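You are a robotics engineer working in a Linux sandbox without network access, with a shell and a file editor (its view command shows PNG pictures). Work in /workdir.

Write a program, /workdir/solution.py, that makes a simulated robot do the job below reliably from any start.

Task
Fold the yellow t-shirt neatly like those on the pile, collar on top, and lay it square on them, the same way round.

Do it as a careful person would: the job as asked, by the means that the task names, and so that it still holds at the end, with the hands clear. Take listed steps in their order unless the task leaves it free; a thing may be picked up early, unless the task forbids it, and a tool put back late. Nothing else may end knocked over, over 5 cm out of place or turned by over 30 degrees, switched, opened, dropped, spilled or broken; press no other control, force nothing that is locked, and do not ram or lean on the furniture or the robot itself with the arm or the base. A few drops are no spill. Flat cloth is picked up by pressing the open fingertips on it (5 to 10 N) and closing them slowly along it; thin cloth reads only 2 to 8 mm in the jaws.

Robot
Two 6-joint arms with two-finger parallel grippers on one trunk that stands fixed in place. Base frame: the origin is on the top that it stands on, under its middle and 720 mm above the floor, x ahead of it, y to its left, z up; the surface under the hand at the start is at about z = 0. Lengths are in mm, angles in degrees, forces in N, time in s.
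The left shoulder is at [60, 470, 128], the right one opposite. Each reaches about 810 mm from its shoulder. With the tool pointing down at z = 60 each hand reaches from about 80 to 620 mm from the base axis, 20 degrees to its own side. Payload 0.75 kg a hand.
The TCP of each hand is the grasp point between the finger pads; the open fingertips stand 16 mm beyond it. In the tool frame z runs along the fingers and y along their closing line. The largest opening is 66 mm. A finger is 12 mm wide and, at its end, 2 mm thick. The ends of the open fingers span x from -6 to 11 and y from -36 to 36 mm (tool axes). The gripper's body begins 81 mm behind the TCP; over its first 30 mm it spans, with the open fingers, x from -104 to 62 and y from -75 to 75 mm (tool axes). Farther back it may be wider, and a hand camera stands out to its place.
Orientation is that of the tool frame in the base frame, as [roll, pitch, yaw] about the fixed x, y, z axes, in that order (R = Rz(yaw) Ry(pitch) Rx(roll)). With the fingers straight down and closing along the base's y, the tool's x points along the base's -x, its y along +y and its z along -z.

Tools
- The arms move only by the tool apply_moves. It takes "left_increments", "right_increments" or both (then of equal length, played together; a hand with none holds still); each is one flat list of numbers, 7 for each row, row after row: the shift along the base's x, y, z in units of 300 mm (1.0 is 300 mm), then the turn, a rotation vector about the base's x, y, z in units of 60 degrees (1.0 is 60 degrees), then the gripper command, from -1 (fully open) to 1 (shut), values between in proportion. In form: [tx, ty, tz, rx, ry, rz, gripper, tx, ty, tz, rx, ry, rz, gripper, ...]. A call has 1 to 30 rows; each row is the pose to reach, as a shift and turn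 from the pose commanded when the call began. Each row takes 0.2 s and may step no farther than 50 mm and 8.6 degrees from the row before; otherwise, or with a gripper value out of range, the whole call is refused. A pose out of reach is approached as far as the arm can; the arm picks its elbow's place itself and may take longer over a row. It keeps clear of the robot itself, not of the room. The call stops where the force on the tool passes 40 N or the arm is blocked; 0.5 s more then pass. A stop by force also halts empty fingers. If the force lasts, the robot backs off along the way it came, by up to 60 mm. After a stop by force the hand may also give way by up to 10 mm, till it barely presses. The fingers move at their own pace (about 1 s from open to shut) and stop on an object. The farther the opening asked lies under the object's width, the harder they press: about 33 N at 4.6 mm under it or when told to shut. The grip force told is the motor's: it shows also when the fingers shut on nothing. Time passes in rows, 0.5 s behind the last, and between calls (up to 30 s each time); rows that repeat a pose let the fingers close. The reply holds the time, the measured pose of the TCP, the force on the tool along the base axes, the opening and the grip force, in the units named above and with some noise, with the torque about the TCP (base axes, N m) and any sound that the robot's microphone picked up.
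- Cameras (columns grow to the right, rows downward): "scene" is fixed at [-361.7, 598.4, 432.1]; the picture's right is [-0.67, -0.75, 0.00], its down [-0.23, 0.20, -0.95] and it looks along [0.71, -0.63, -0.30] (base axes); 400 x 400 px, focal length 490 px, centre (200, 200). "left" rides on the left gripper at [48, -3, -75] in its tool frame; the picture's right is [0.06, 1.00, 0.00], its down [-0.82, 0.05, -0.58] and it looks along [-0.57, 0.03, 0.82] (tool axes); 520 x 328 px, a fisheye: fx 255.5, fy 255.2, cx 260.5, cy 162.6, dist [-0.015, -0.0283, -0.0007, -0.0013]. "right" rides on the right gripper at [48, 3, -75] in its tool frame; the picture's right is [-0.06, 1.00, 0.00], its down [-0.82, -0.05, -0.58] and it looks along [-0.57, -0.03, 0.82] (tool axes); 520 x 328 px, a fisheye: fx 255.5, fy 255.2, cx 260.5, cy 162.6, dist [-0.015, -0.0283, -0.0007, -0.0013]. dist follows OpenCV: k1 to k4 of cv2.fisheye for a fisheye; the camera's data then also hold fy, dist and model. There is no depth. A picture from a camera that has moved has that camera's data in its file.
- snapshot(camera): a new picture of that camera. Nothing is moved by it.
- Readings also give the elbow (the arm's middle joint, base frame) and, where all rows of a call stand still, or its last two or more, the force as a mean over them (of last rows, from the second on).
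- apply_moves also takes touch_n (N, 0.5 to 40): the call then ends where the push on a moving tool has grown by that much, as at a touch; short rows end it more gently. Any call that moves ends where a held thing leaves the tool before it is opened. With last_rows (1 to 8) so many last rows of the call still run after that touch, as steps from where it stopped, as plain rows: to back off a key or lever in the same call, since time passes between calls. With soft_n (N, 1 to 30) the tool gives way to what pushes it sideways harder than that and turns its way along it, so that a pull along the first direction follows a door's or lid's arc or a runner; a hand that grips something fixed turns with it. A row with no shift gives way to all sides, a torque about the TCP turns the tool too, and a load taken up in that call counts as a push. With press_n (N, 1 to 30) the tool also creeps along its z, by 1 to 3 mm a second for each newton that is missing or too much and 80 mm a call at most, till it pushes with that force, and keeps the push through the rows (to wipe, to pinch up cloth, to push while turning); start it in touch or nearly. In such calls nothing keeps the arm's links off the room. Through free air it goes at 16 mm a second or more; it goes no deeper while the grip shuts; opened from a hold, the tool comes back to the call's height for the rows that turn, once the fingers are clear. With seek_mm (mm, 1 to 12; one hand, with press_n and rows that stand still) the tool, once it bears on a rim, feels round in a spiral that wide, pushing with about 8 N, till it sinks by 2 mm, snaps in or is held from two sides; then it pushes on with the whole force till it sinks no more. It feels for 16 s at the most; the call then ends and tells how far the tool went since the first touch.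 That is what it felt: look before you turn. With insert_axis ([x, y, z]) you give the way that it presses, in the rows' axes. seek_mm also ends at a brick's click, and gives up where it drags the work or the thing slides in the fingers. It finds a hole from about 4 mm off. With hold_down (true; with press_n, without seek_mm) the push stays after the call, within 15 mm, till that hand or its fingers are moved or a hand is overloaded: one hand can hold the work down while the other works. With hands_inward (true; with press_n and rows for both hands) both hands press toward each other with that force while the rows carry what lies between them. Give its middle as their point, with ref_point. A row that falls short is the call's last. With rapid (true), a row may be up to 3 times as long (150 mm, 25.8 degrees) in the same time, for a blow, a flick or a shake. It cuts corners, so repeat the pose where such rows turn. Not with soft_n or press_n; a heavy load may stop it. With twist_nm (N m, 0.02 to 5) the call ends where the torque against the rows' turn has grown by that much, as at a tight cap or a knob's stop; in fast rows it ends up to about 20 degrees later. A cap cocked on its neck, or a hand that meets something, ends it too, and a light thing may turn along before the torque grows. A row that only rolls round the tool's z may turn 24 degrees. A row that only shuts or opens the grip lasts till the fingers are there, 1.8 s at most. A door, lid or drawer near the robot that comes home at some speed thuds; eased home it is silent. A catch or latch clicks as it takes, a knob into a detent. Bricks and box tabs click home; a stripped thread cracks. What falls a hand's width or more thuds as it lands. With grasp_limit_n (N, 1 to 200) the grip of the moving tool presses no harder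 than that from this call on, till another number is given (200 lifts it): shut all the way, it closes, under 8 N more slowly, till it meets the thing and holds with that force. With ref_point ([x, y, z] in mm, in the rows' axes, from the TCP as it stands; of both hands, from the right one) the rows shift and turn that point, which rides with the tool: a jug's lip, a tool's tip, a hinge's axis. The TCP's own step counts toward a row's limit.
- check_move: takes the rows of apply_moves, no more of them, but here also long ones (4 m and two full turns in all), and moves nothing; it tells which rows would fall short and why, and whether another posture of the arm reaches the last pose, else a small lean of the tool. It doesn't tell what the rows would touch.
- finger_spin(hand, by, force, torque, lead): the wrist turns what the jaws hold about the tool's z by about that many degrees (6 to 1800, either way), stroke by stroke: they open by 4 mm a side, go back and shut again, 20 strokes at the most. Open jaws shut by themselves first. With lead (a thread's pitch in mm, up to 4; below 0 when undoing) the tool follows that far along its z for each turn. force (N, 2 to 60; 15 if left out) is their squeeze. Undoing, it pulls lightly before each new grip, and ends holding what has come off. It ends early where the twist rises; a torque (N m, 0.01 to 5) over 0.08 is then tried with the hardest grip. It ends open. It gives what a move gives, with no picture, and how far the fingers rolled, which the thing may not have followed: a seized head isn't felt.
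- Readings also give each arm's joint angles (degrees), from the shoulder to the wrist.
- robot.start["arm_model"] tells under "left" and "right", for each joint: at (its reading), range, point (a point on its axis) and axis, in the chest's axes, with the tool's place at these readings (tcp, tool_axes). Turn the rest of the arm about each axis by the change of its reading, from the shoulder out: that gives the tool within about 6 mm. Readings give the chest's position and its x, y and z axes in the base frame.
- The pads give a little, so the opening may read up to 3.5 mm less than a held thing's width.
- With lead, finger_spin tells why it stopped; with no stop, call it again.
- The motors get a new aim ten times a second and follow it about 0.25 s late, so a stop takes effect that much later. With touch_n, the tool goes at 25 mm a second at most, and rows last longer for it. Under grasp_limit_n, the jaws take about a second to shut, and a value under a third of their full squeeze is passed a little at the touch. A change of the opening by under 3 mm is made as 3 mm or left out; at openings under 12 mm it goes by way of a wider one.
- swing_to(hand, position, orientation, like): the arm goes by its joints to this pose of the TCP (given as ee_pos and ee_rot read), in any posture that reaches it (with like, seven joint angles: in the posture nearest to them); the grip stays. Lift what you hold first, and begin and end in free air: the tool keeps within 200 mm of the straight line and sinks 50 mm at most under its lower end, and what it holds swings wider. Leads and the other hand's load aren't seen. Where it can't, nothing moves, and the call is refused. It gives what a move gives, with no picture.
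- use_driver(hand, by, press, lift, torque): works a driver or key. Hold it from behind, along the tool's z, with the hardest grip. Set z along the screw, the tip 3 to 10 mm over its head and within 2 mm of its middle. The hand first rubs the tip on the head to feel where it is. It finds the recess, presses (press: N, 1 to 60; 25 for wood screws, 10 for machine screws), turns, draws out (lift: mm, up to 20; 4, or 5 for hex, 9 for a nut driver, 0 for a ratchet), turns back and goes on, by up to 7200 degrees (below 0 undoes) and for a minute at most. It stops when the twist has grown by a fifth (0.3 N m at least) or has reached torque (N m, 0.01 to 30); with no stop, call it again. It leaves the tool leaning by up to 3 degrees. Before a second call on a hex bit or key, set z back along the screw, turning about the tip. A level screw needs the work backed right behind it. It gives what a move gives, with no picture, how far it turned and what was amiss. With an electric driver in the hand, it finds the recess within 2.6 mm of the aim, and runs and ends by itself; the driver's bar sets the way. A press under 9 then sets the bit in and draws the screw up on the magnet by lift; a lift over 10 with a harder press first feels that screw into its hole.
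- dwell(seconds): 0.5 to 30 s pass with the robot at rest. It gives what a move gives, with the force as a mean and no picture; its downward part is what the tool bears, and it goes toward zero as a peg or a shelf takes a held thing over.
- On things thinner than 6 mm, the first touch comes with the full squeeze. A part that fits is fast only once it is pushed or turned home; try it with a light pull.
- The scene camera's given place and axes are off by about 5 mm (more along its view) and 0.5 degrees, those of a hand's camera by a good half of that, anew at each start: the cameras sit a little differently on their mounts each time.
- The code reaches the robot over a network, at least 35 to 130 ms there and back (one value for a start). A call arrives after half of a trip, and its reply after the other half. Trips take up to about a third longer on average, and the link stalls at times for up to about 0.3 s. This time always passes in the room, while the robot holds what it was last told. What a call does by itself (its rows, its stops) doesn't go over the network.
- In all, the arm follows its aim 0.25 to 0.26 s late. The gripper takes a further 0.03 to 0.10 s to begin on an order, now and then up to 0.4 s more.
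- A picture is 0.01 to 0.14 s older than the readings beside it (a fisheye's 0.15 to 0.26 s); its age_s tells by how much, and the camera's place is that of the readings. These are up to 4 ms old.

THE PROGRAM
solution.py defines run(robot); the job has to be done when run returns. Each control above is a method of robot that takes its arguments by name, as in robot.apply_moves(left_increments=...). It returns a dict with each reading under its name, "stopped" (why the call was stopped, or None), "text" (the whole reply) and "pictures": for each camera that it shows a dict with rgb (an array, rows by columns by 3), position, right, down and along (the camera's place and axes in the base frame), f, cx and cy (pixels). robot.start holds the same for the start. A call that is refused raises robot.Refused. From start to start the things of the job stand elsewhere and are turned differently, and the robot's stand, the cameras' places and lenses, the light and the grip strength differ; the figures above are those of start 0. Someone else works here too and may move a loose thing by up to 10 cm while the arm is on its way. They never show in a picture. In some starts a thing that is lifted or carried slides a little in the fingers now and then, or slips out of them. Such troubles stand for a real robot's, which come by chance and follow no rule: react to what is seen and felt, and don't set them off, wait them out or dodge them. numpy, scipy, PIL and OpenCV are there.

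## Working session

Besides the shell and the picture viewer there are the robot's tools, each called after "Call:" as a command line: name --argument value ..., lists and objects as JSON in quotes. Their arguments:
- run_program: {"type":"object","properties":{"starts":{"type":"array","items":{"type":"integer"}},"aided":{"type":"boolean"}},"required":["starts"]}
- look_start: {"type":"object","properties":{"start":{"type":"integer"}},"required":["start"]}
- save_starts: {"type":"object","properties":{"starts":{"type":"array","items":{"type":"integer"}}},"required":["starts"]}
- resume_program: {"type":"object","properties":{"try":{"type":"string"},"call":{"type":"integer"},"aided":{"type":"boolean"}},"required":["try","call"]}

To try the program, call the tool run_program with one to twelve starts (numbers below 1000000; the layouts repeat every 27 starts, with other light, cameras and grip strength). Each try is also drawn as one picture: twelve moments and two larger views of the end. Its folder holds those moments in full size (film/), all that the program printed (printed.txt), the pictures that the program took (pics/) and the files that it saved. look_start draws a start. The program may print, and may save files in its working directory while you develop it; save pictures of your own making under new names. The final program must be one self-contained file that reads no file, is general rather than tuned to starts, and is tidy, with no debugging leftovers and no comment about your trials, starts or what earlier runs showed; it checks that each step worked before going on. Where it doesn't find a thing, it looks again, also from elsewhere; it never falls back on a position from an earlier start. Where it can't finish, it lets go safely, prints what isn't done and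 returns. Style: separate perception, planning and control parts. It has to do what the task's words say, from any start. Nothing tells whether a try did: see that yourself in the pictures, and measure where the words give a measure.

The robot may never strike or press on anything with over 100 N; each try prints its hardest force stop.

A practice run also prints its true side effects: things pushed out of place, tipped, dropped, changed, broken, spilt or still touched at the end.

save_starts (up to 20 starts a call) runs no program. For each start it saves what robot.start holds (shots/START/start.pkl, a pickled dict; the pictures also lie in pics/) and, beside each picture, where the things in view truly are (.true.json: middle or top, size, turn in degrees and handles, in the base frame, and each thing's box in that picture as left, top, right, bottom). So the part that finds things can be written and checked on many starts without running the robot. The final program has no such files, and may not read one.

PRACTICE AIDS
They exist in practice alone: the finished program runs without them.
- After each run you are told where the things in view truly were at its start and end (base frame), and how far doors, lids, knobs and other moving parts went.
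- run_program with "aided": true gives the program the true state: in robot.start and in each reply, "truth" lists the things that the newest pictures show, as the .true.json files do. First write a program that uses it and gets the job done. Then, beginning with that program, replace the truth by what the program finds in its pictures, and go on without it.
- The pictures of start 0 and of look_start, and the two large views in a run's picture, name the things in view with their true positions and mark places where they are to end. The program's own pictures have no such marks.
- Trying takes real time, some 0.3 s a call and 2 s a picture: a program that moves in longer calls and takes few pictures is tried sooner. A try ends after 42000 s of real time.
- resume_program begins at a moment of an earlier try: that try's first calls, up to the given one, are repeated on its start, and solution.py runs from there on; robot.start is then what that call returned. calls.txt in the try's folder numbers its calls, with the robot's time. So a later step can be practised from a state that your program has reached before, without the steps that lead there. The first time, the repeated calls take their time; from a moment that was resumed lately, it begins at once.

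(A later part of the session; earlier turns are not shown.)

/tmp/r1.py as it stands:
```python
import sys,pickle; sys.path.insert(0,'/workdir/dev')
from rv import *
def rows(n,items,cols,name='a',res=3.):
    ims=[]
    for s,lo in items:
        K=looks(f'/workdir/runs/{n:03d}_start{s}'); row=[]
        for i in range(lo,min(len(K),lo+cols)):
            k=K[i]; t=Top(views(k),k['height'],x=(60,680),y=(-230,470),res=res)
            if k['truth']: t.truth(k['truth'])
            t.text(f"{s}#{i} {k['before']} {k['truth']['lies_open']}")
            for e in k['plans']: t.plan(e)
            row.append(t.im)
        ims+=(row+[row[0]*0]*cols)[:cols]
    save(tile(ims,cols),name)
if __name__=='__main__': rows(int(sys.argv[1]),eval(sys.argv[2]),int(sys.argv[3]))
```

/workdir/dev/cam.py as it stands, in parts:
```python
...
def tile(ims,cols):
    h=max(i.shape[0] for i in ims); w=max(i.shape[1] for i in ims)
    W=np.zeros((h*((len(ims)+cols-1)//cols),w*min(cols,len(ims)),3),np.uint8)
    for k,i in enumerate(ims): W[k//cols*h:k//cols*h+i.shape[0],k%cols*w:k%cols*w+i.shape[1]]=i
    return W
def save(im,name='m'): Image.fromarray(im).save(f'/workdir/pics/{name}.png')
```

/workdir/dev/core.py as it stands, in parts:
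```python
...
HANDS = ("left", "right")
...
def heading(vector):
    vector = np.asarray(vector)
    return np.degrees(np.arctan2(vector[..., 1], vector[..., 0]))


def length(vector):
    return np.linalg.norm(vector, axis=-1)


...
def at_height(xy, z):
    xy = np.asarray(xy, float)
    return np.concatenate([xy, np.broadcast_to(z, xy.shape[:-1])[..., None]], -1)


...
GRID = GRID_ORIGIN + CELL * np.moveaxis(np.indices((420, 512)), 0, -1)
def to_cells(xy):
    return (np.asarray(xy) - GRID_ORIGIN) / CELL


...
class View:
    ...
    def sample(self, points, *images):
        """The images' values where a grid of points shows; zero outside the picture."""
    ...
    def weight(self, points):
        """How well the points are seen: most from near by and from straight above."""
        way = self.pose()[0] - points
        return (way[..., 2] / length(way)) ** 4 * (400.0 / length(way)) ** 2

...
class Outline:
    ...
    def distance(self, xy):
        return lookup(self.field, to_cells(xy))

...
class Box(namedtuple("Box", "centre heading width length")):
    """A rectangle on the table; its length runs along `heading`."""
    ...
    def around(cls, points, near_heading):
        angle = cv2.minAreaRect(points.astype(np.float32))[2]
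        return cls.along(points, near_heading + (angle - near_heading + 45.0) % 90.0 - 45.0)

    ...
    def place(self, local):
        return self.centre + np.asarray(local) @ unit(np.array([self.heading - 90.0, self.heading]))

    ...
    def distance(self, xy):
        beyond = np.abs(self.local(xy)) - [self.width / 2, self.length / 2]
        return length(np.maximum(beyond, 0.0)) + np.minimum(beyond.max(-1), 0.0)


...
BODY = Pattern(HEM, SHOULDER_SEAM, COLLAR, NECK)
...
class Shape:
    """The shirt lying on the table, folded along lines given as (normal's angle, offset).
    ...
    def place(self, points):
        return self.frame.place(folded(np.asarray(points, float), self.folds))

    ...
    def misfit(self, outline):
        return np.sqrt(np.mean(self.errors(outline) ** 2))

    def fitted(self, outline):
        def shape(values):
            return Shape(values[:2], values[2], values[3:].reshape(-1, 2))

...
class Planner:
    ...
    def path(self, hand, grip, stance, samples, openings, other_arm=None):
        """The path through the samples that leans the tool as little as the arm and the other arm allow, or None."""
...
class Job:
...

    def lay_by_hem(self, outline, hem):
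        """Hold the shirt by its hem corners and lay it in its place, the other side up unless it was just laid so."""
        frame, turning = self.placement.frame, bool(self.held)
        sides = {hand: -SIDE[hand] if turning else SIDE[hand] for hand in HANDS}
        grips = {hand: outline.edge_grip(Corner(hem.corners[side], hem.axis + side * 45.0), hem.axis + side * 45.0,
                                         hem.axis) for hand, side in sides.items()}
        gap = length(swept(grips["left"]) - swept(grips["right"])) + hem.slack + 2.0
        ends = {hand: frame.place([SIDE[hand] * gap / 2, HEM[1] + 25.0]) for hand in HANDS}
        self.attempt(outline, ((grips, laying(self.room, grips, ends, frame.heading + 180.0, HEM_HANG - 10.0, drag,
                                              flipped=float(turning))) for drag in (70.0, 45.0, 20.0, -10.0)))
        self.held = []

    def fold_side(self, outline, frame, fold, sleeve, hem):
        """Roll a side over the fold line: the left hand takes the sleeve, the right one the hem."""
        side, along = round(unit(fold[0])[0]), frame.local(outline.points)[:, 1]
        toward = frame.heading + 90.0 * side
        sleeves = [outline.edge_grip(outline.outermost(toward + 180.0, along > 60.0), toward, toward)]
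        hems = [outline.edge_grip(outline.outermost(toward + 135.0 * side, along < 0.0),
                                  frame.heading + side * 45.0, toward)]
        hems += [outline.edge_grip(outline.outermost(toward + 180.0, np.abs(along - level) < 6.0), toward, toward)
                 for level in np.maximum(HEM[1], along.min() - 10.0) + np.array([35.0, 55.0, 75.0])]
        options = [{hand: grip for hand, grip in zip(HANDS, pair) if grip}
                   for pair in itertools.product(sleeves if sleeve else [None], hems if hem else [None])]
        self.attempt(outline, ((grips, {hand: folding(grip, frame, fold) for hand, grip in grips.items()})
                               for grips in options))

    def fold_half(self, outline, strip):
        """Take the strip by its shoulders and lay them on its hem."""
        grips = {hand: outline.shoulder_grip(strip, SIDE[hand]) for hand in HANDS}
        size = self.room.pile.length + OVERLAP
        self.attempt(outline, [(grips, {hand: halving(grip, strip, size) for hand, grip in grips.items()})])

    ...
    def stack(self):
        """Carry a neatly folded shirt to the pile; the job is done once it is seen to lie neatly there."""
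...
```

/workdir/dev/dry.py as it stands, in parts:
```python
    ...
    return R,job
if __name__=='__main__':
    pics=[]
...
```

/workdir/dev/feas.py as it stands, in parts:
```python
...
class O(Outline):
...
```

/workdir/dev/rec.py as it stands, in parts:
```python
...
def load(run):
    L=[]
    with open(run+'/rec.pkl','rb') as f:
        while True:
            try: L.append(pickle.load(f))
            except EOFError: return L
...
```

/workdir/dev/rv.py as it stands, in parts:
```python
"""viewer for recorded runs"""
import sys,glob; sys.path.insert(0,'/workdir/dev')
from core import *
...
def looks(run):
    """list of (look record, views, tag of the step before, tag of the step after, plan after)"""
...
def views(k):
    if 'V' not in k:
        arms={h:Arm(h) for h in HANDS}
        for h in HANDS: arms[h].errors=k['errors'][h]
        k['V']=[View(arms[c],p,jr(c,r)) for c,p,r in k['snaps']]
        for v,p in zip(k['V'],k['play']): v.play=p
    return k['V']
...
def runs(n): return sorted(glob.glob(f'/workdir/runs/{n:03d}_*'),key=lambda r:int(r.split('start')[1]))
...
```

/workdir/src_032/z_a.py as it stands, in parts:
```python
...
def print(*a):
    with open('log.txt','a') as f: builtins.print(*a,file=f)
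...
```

View /workdir/pics/a.png

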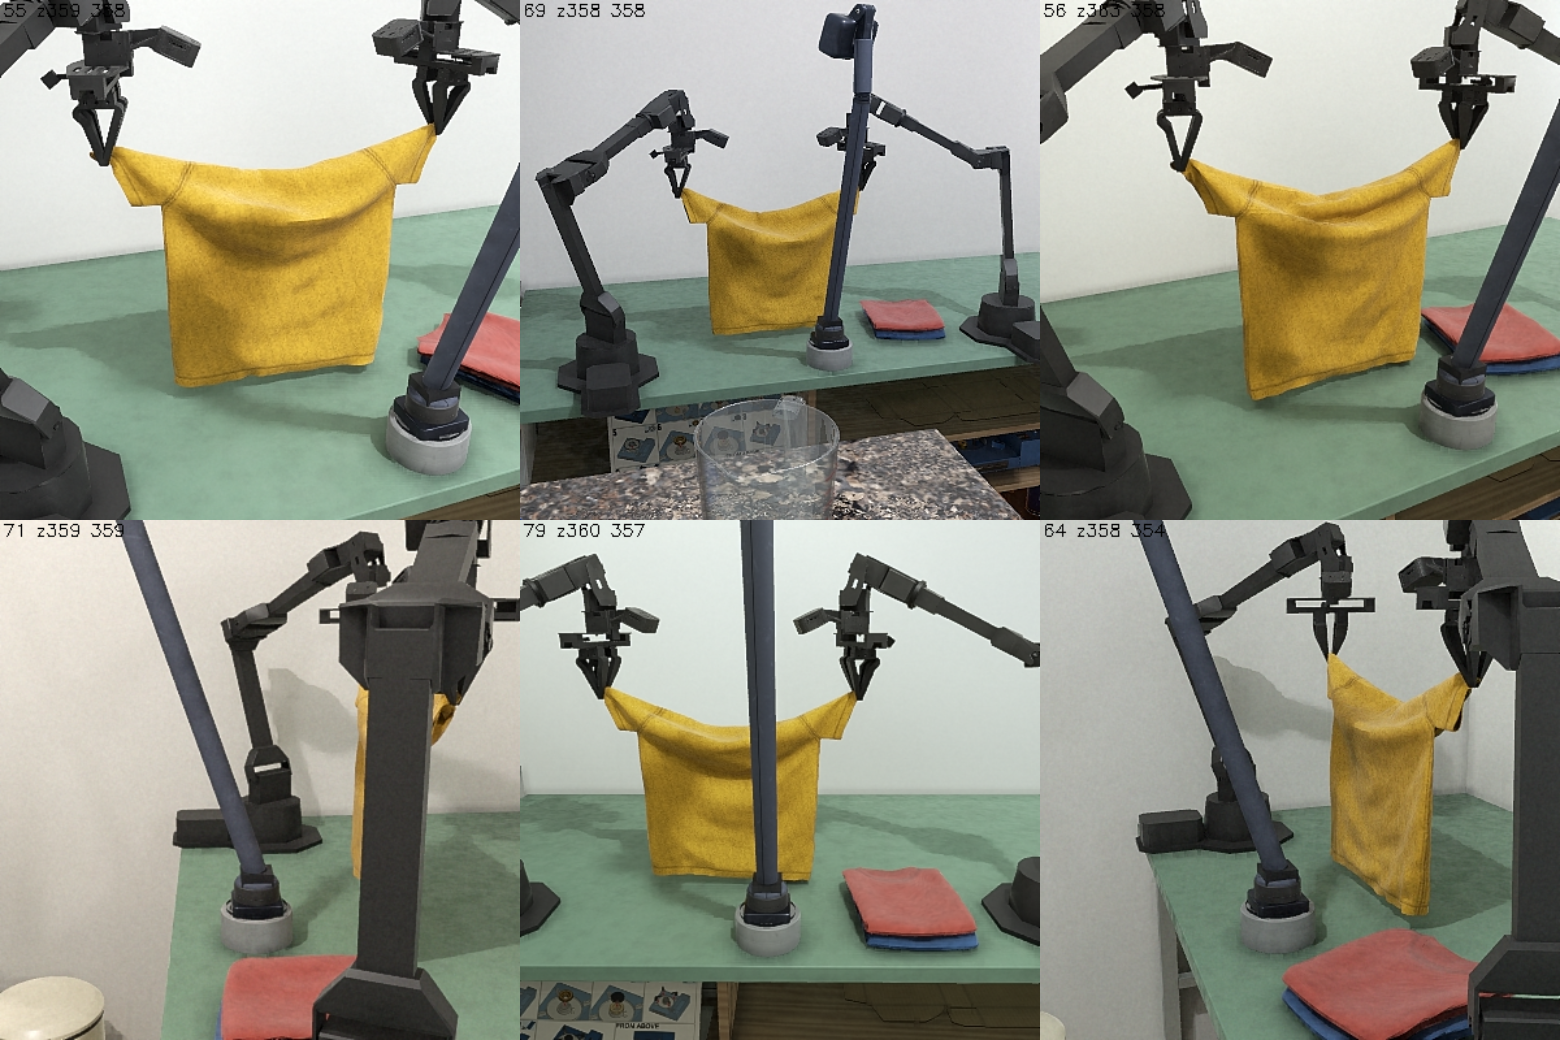

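```bash
cd /workdir; cat > /tmp/f1.py <<'EOF'
import sys,pickle; sys.path.insert(0,'/workdir/dev'); sys.path.insert(0,'/tmp')
from rv import *
def up(V,B,h,hx,hy,res,power=3):
    X,Y=np.meshgrid(np.arange(-hx,hx,res),np.arange(hy,-hy,-res)); P=at_height(B.place(np.stack([X,Y],-1)),h); acc=tot=0
    for v in V:
        rgb,o=v.sample(P,v.picture['rgb'],v.open); w=(v.weight(P)**power*(o>.99))[...,None]; acc=acc+rgb*w; tot=tot+w
    return np.ascontiguousarray((acc/(tot+1e-30)).astype(np.uint8))
if __name__=='__main__':
  ims=[]
  for r in runs(int(sys.argv[1])):
    K=looks(r); s=r.split('start')[1]
    for i,k in enumerate(K):
        if k['before']=='lay_by_hem' and k['plans'] and k['plans'][0]['tag']=='fold_side' and i+3<len(K) and K[i+3]['before']=='fold_half':
            B=Box(*K[i+1]['shape'][0]); row=[up(views(k),B,3.,250,240,2.),up(views(K[i+2]),B,8.,125,240,2.)]
            P=Box.around(K[i+3]['points'],B.heading+180); row.append(up(views(K[i+3]),P,18.,125,240,2.))
            im=np.hstack(row); cv2.putText(im,f"{s}#{i} {P.width:.0f}x{P.length:.0f}",(2,12),0,.45,(255,255,255)); ims.append(im)
  save(tile(ims,4),'a')
EOF
python3 /tmp/f1.py 32
```

```text
(no output)
```

View /workdir/pics/a.png

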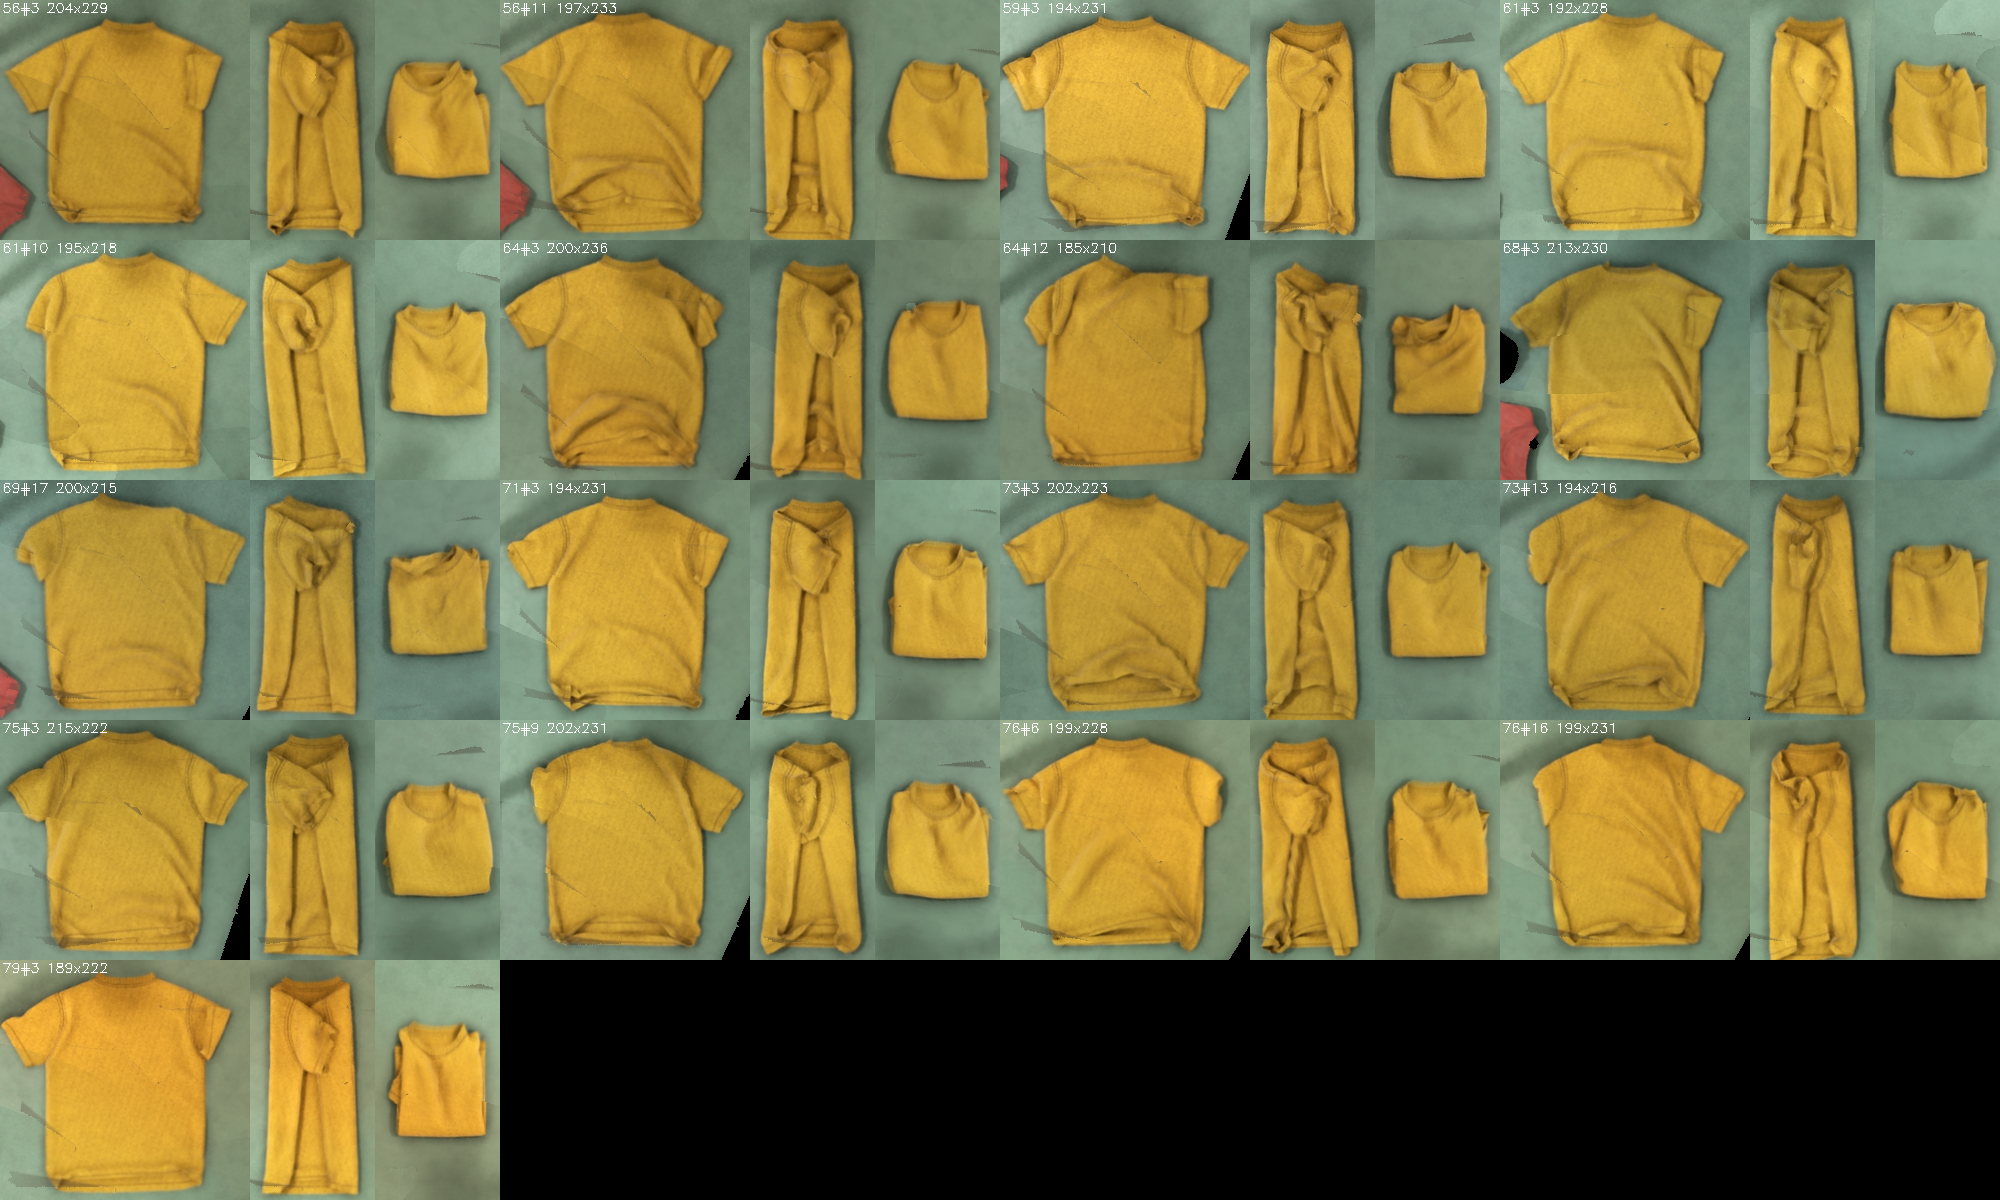

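```bash
cd /workdir; cat > /tmp/f2.py <<'EOF'
import sys,pickle; sys.path.insert(0,'/workdir/dev')
from rv import *
from feas import O
np.set_printoptions(precision=0,suppress=True,linewidth=200)
def mask(pts):
    m=np.zeros(GRID.shape[:2],np.uint8); cv2.fillPoly(m,[(to_cells(pts)[:,::-1]*16).round().astype(np.int32)],1,shift=4); return m>0
if __name__=='__main__':
 for n in map(int,sys.argv[1:]):
  for r in runs(n):
    K=looks(r); s=r.split('start')[1]; L=rec.load(r)
    for i,k in enumerate(K[:-1]):
        for e in k['plans']:
            if e['tag']=='lay_by_hem':
                k1=K[i+1]; T=k1['truth']; C=np.array(T['own_corners'])
                if np.abs(C-k['truth']['own_corners']).max()<40: continue
                R=e['rests']; P={h:e['paths'][h][0] for h in HANDS}; mid=(P['left']+P['right'])/2; ax=mid[R[1],:2]-mid[R[2],:2]; trav=length(ax); ax/=trav
                top=None
                for c in L:
                    if c['kind']=='call' and e['n']<c['n']<k1['n']:
                        if c['name']=='apply_moves': last=c['reply']
                        elif c['name']=='snapshot' and c['args']['camera']=='scene' and last['left_ee_pos'][2]>350:
                            t=[t for t in c['reply']['truth'] if t['name'][0]=='y']; top=t and t[0]['neck']
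                if not top: continue
                o=O(mask(k1['points'])); sh=Shape(mid[R[2],:2]+187*ax,heading(ax)).fitted(o); B=BODY.points; d=o.distance(sh.place(B))
                nxt=k1['plans'][0]['tag'] if k1['plans'] else '-'
                pk=[Box.around(x['points'],-62.) for x in K[i+2:i+5] if x['before']=='fold_half']
                print(n,s,i,f'trav {trav:.0f} neckz {top[2]:.0f} neckx {(np.array(top[:2])-mid[R[1],:2])@ax:.0f} end {(np.array(T["neck"][:2])-mid[R[2],:2])@ax:.0f} misfit {sh.misfit(o):.1f} collar {d[(B[:,1]>170)].max():.0f} hem {d[(B[:,1]<-200)&(abs(B[:,0])<120)].max():.0f} side {d[(abs(B[:,1])<160)].max():.0f}',nxt[:9],f'{pk[0].width:.0f}x{pk[0].length:.0f}' if pk else '')
EOF
python3 /tmp/f2.py 28 32
```

```text
28 28 2 trav 450 neckz 18 neckx -1 end 386 misfit 4.9 collar 1 hem -8 side 7 fold_side 209x230
28 29 2 trav 450 neckz 175 neckx 75 end 258 misfit 35.6 collar 87 hem 20 side 85 lay_by_he 
28 29 3 trav 450 neckz 200 neckx 95 end 236 misfit 40.4 collar 97 hem 21 side 86 drag 
28 29 7 trav 450 neckz 7 neckx 10 end 400 misfit 7.4 collar 13 hem 6 side 11 fold_side 195x219
28 31 2 trav 450 neckz 12 neckx 22 end 391 misfit 4.2 collar 6 hem -2 side 6 fold_side 207x223
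28 31 11 trav 450 neckz 14 neckx 31 end 402 misfit 5.8 collar 2 hem -2 side 8 fold_side 188x223
28 35 2 trav 450 neckz 21 neckx 24 end 398 misfit 4.1 collar 3 hem -0 side 6 fold_side 203x222
28 35 10 trav 450 neckz 12 neckx 6 end 385 misfit 5.1 collar 19 hem -0 side 7 fold_side 192x214
28 37 8 trav 450 neckz 28 neckx 22 end 406 misfit 3.6 collar -1 hem -6 side 1 drag 
28 37 15 trav 450 neckz 24 neckx 28 end 407 misfit 3.3 collar -0 hem -7 side 1 - 
28 38 3 trav 450 neckz 28 neckx 29 end 408 misfit 3.4 collar 0 hem -4 side 1 drag 
28 38 6 trav 450 neckz 21 neckx 36 end 409 misfit 3.5 collar 1 hem -5 side 2 fold_side 188x220
28 40 2 trav 450 neckz 20 neckx 18 end 393 misfit 5.3 collar 1 hem -2 side 11 fold_side 208x227
28 40 11 trav 450 neckz 12 neckx 22 end 408 misfit 4.0 collar 1 hem -4 side 4 fold_side 196x225
28 41 2 trav 450 neckz 24 neckx -4 end 382 misfit 6.7 collar 2 hem 8 side 13 fold_side 200x225
28 42 2 trav 450 neckz 12 neckx 13 end 404 misfit 5.5 collar 13 hem 6 side 7 fold_side 204x227
28 43 2 trav 450 neckz 20 neckx 14 end 395 misfit 4.3 collar 1 hem -1 side 8 fold_side 185x210
28 43 11 trav 450 neckz 10 neckx 6 end 396 misfit 3.6 collar 2 hem -5 side 3 fold_side 183x220
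28 48 2 trav 425 neckz 22 neckx 28 end 400 misfit 4.7 collar 3 hem -2 side 4 fold_side 203x228
28 48 11 trav 425 neckz 15 neckx 26 end 401 misfit 6.2 collar 13 hem 7 side 13 fold_side 199x219
28 49 2 trav 450 neckz 16 neckx 24 end 402 misfit 3.3 collar 4 hem -1 side 7 fold_side 190x227
32 55 2 trav 450 neckz 44 neckx 17 end 369 misfit 13.1 collar 35 hem 20 side 30 lay_by_he 
32 55 3 trav 450 neckz 68 neckx 6 end 364 misfit 10.3 collar 21 hem 12 side 14 fold_side 
32 55 13 trav 450 neckz 25 neckx 3 end 387 misfit 4.2 collar 11 hem -1 side 2 lay_by_en 
32 55 16 trav 450 neckz 29 neckx 18 end 386 misfit 4.6 collar 13 hem 5 side 0 fold_side 
32 56 2 trav 450 neckz 35 neckx 23 end 389 misfit 9.5 collar 16 hem 10 side 9 fold_side 204x229
32 56 10 trav 450 neckz 21 neckx 19 end 402 misfit 6.6 collar 1 hem 7 side 10 fold_side 197x233
32 59 2 trav 425 neckz 24 neckx 4 end 383 misfit 6.5 collar 9 hem 9 side 5 fold_side 194x231
32 59 14 trav 425 neckz 20 neckx 13 end 382 misfit 8.6 collar 26 hem 6 side 8 fold_side 
32 61 2 trav 450 neckz 24 neckx 10 end 390 misfit 5.9 collar 3 hem 1 side 11 fold_side 192x228
32 61 9 trav 450 neckz 20 neckx 18 end 391 misfit 4.1 collar 4 hem -2 side 7 fold_side 195x218
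32 64 2 trav 450 neckz 20 neckx 31 end 405 misfit 6.6 collar 17 hem 4 side 11 fold_side 200x236
32 64 11 trav 450 neckz 24 neckx 13 end 376 misfit 8.7 collar 32 hem 10 side 3 fold_side 185x210
32 68 2 trav 425 neckz 17 neckx 11 end 374 misfit 11.9 collar 19 hem 21 side 13 fold_side 213x230
32 68 9 trav 425 neckz 42 neckx 42 end 338 misfit 22.3 collar 34 hem 26 side 29 drag 
32 69 2 trav 450 neckz 45 neckx 32 end 371 misfit 15.1 collar 30 hem 21 side 20 lay_by_he 
32 69 3 trav 450 neckz 74 neckx 61 end 361 misfit 15.6 collar 32 hem 10 side 22 lay_by_he 
32 69 10 trav 450 neckz 27 neckx -10 end 394 misfit 5.9 collar 11 hem -1 side 4 lay_by_en 
32 69 16 trav 450 neckz 20 neckx 32 end 384 misfit 7.2 collar 19 hem 1 side 6 fold_side 200x215
32 71 2 trav 450 neckz 18 neckx 16 end 396 misfit 5.7 collar 10 hem 4 side 7 fold_side 194x231
32 71 11 trav 450 neckz 35 neckx -8 end 366 misfit 8.8 collar 10 hem 16 side 8 lay_by_en 
32 71 14 trav 450 neckz 25 neckx 9 end 391 misfit 3.4 collar 6 hem -4 side 2 lay_by_en 
32 71 16 trav 450 neckz 26 neckx 15 end 386 misfit 6.4 collar 11 hem 13 side 1 - 
32 73 2 trav 450 neckz 23 neckx 8 end 385 misfit 5.2 collar 4 hem 4 side 12 fold_side 202x223
32 73 10 trav 450 neckz 31 neckx 12 end 333 misfit 8.6 collar 24 hem 8 side 11 lay_by_en 
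32 73 12 trav 450 neckz 22 neckx 3 end 381 misfit 4.9 collar 2 hem 0 side 5 fold_side 194x216
32 75 2 trav 425 neckz 17 neckx 29 end 409 misfit 5.4 collar 0 hem -5 side 7 fold_side 215x222
32 75 8 trav 425 neckz 20 neckx 29 end 398 misfit 6.8 collar 14 hem 9 side 9 fold_side 202x231
32 75 15 trav 425 neckz 24 neckx 23 end 394 misfit 7.9 collar 4 hem 8 side 20 - 
32 76 3 trav 450 neckz 24 neckx 3 end 390 misfit 4.3 collar 2 hem 4 side 4 lay_by_en 
32 76 5 trav 450 neckz 34 neckx 21 end 395 misfit 5.1 collar 12 hem 10 side 1 fold_side 199x228
32 76 15 trav 450 neckz 16 neckx 19 end 394 misfit 7.6 collar 10 hem 5 side 16 fold_side 199x231
32 79 2 trav 450 neckz 15 neckx 11 end 394 misfit 3.1 collar -0 hem -5 side -0 fold_side 189x222
```

```bash
cd /workdir; python3 /tmp/r1.py 32 "[(68,6),(71,7),(59,7),(56,6),(73,7),(76,0)]" 10; python3 -c "
import cv2;i=cv2.imread('/workdir/pics/a.png');cv2.imwrite('/workdir/pics/a.png',cv2.resize(i,None,fx=.85,fy=.85,interpolation=cv2.INTER_AREA))"
```

```text
(no output)
```

View /workdir/pics/a.png

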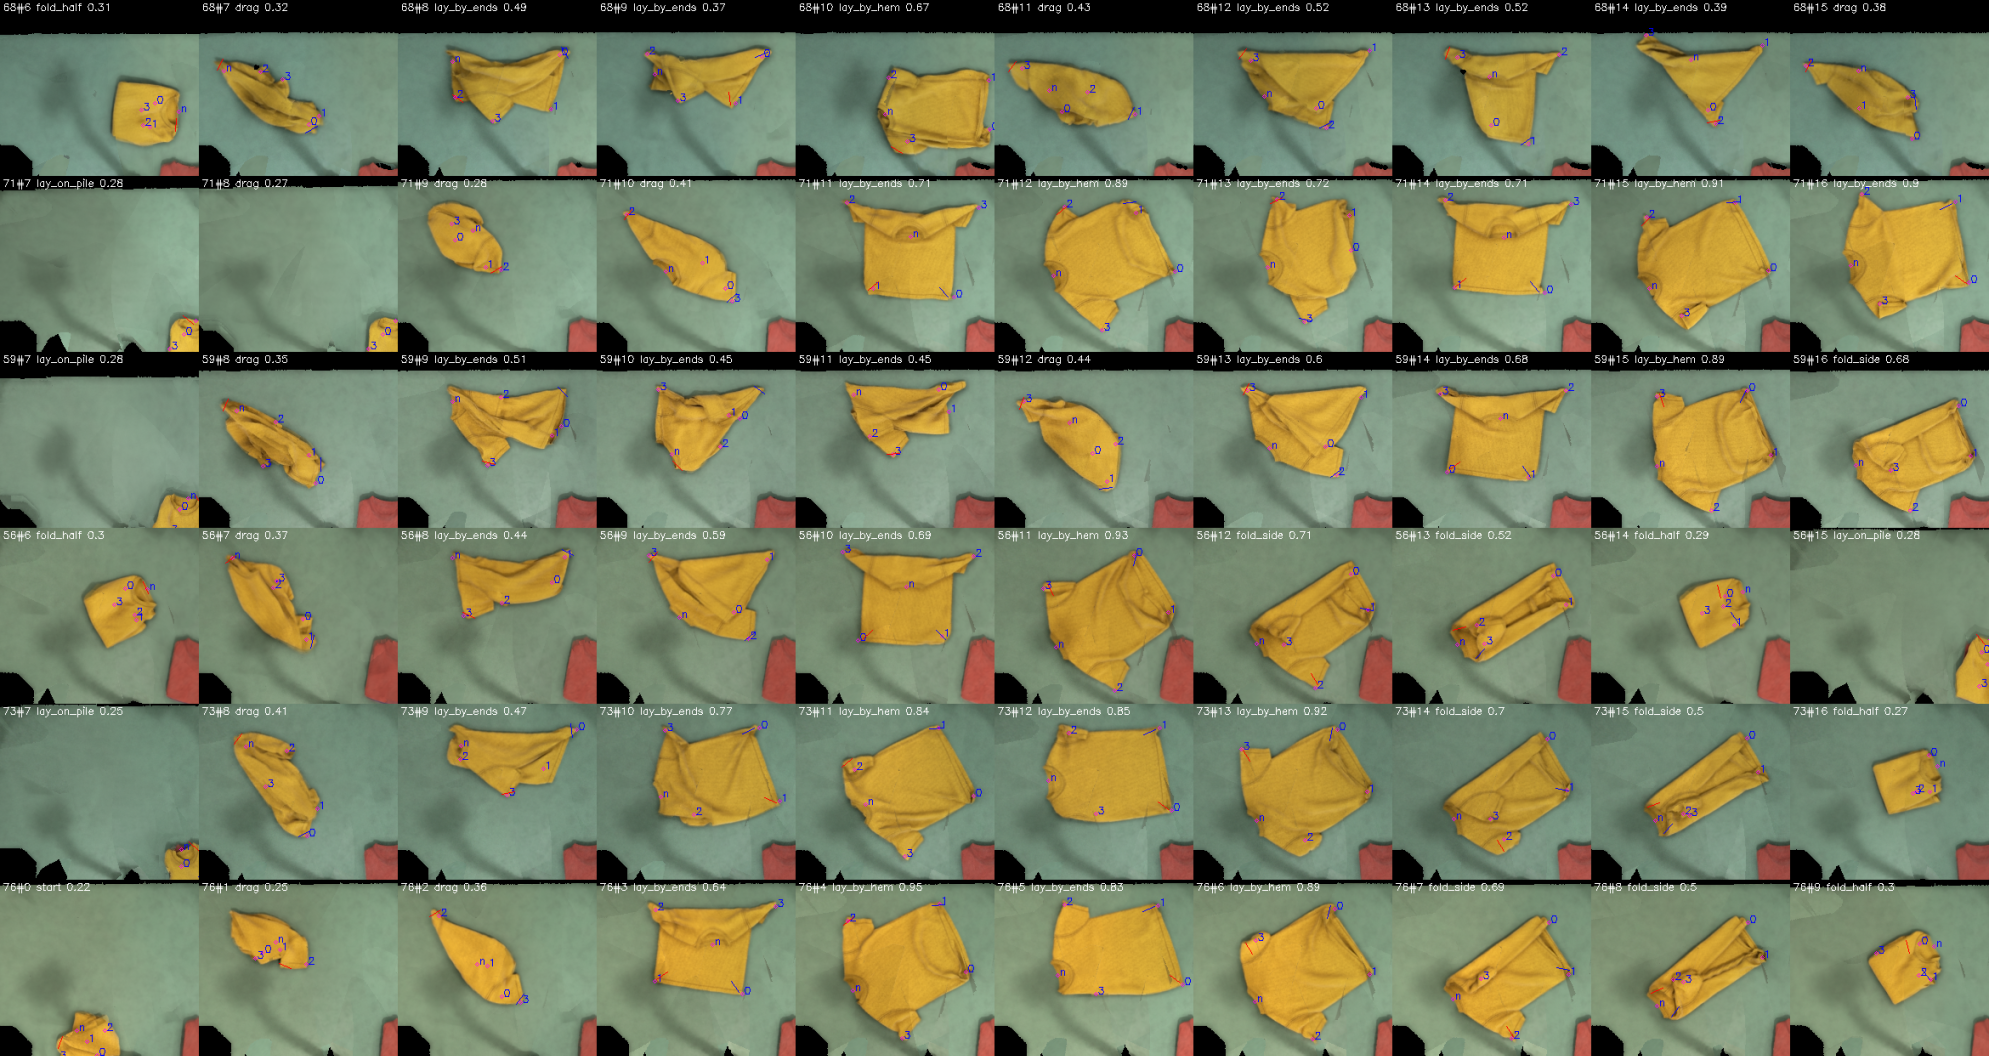

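```bash
cd /workdir; wc -l src/*.py; cat src/a_geometry.py
```

```text
  193 src/a_geometry.py
  444 src/b_perception.py
  197 src/c_shape.py
  392 src/d_planning.py
  206 src/e_control.py
  247 src/f_job.py
   90 src/z_a.py
   32 src/z_p.py
   16 src/z_r.py
 1817 total
"""Fold the yellow t-shirt like those on the pile and lay it square on them.

The shirt is drawn out of its heap, spread face down, folded at both sides and
in half, and carried to the pile. After every step the hands let go and their
cameras look at the result. Lengths are in mm and angles in degrees.
"""
import contextlib
import functools
import itertools
from collections import namedtuple

import cv2
import numpy as np
from scipy import ndimage
from scipy.optimize import least_squares
from scipy.spatial.transform import Rotation


class Setback(Exception):
    """A step did not work."""


class Unreachable(Setback):
    """A step cannot be done from where things lie; nothing has moved."""


# ---------------------------------------------------------------------------
# Geometry and kinematics
# ---------------------------------------------------------------------------

HANDS = ("left", "right")
SIDE = {"left": 1, "right": -1}
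SHOULDER = {hand: np.array([60.0, 470.0 * SIDE[hand], 128.0]) for hand in HANDS}
UPPER_ARM = np.array([59.5, 0.0, 300.0])
FOREARM = 300.0
WRIST_TO_TIP = 215.7
TCP_TO_TIP = 16.0
FULL_OPENING = 66.0
JOINT_LOW = np.array([-170.0, -100.0, 28.0, -160.0, 12.0, -172.0])
JOINT_HIGH = np.array([170.0, 68.0, 172.0, 160.0, 123.0, 172.0])
UP = np.array([0.0, 0.0, 1.0])
POST_FOOT_RADIUS, POST_RADIUS, POST_SLOPE = 55.0, 22.0, 0.3
# The post's foot and the arms' bases as upright blocks: x, y, half side, radius of the corners and height.
BLOCKS = [(0.0, 0.0, 0.0, POST_FOOT_RADIUS, 45.0), (0.0, 0.0, 0.0, 42.0, 100.0),
          *((*SHOULDER[hand][:2], *block) for hand in HANDS for block in [(115.0, 0.0, 99.0), (0.0, 58.0, 160.0)])]

Links = namedtuple("Links", "elbow wrist tip tool roll_axis pitch_axis")


def unit(angle):
    angle = np.radians(angle)
    return np.stack([np.cos(angle), np.sin(angle)], -1)


def heading(vector):
    vector = np.asarray(vector)
    return np.degrees(np.arctan2(vector[..., 1], vector[..., 0]))


def length(vector):
    return np.linalg.norm(vector, axis=-1)


def wrap(angle):
    return (angle + 180.0) % 360.0 - 180.0


def at_height(xy, z):
    xy = np.asarray(xy, float)
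    return np.concatenate([xy, np.broadcast_to(z, xy.shape[:-1])[..., None]], -1)


def rotation(vector):
    vector = np.asarray(vector, float)
    matrices = Rotation.from_rotvec(vector.reshape(-1, 3), degrees=True).as_matrix()
    return matrices.reshape(vector.shape + (3,))


def rotation_between(start, end):
    turn = end @ np.swapaxes(start, -1, -2)
    vectors = Rotation.from_matrix(turn.reshape(-1, 3, 3)).as_rotvec(degrees=True)
    return vectors.reshape(turn.shape[:-1])


def rot_y(angle):
    return rotation(np.multiply.outer(angle, [0.0, 1.0, 0.0]))


def rot_z(angle):
    return rotation(np.multiply.outer(angle, UP))


def tool_axes(yaw, lean):
    """Fingers down and closing across `yaw`, then tipped along the 2-vector `lean`."""
    return rotation(np.cross(at_height(lean, 0.0), UP)) @ rot_z(yaw) @ rot_y(180.0)


def outward(hand, points):
    """Heading from the hand's shoulder to the points."""
    return heading(np.asarray(points)[..., :2] - SHOULDER[hand][:2])


def resample(corners, spacing):
    """Evenly spaced points along a closed polygon."""
    ring = np.vstack([corners, corners[:1]])
    way = np.r_[0.0, np.cumsum(length(np.diff(ring, axis=0)))]
    steps = np.arange(0.0, way[-1], spacing)
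    return np.stack([np.interp(steps, way, column) for column in ring.T], -1)


def robot_distance(points):
    """How far points are from the robot's post and from the bases of its arms."""
    xy, z = points[..., :2], points[..., 2]
    free = length(xy + np.maximum(z - 80.0, 0.0)[..., None] * [POST_SLOPE, 0.0]) - POST_RADIUS
    for x, y, half, radius, height in BLOCKS:
        beside = np.maximum(length(np.maximum(np.abs(xy - [x, y]) - half, 0.0)) - radius, 0.0)
        free = np.minimum(free, np.hypot(beside, np.maximum(z - height, 0.0)))
    return free


def forward(hand, joints):
    q = np.moveaxis(np.asarray(joints, float), -1, 0)
    upper = rot_z(q[0]) @ rot_y(q[1])
    fore = upper @ rot_y(q[2])
    rolled = fore @ rot_z(q[3])
    tool = rolled @ rot_y(q[4]) @ rot_z(q[5])
    elbow = SHOULDER[hand] + upper @ UPPER_ARM
    wrist = elbow + FOREARM * fore[..., 2]
    tip = wrist + WRIST_TO_TIP * tool[..., 2]
    return Links(elbow, wrist, tip, tool, fore[..., 2], rolled[..., 1])


def inverse(hand, tip, tool):
    """Elbow-up joint angles for a fingertip pose; out of reach, the arm comes out straight."""
    wrist = tip - WRIST_TO_TIP * tool[..., 2] - SHOULDER[hand]
    upper = length(UPPER_ARM)
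    cosine = (length(wrist) ** 2 - upper ** 2 - FOREARM ** 2) / (2 * upper * FOREARM)
    bend = np.arccos(np.clip(cosine, -1.0, 1.0))
    crank = np.arctan2(UPPER_ARM[0], UPPER_ARM[2])
    shoulder = np.degrees(np.arctan2(length(wrist[..., :2]), wrist[..., 2]) - crank
                          - np.arctan2(FOREARM * np.sin(bend), upper + FOREARM * np.cos(bend)))
    waist, elbow = heading(wrist), np.degrees(bend + crank)
    rest = np.swapaxes(rot_z(waist) @ rot_y(shoulder + elbow), -1, -2) @ tool
    pitch = np.degrees(np.arccos(np.clip(rest[..., 2, 2], -1.0, 1.0)))
    spin = np.degrees(np.arctan2(rest[..., 2, 1], -rest[..., 2, 0]))
    return np.stack([waist, shoulder, elbow, heading(rest[..., 2]), pitch, spin], -1)


def joint_margin(joints):
    return np.minimum(joints - JOINT_LOW, JOINT_HIGH - joints).min(-1)


def leading(hand, joints):
    """Aims that run ahead of a joint path by as much as shoulder and elbow give way, most when they lift."""
    lifting = [np.zeros(2)]
    for step in np.diff(joints[:, 1:3], axis=0):
        lifting.append(np.clip(lifting[-1] - step / 1.6, 0.0, 1.0))
    shoulder, elbow = np.transpose(lifting)
    reach = length((forward(hand, joints).wrist - SHOULDER[hand])[:, :2])
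    aims = joints.copy()
    aims[:, 1] -= reach / 500.0 * (0.4 + 1.45 * shoulder)
    aims[:, 2] -= 0.3 + 0.9 * elbow
    return aims


class Arm:
    """Relates an arm's joint readings to where its fingertips and camera truly are."""

    # Joint offsets, shift of the base, turn and shift of the camera on its mount.
    SPREAD = np.array([1, 1, 1, 3, 3, 3, 3, 3, 3, 0.3, 0.3, 0.3, 3, 3, 3], float)
    WRIST_DROOP = 0.5

    def __init__(self, hand):
        self.hand = hand
        self.errors = np.zeros(len(self.SPREAD))

    def droop(self, joints):
        links = forward(self.hand, joints)
        torque = np.cross(UP, links.tool[..., 2]) * self.WRIST_DROOP
        droop = np.zeros(np.shape(joints))
        droop[..., 3] = (torque * links.roll_axis).sum(-1)
        droop[..., 4] = (torque * links.pitch_axis).sum(-1)
        return droop

    def links(self, joints, errors=None):
        errors = self.errors if errors is None else errors
        links = forward(self.hand, joints + errors[..., :6] + self.droop(joints))
        return links._replace(tip=links.tip + errors[..., 6:9])

    def joints(self, tip, tool):
        joints = inverse(self.hand, tip - self.errors[6:9], tool)
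        return joints - self.errors[:6] - self.droop(joints)
```

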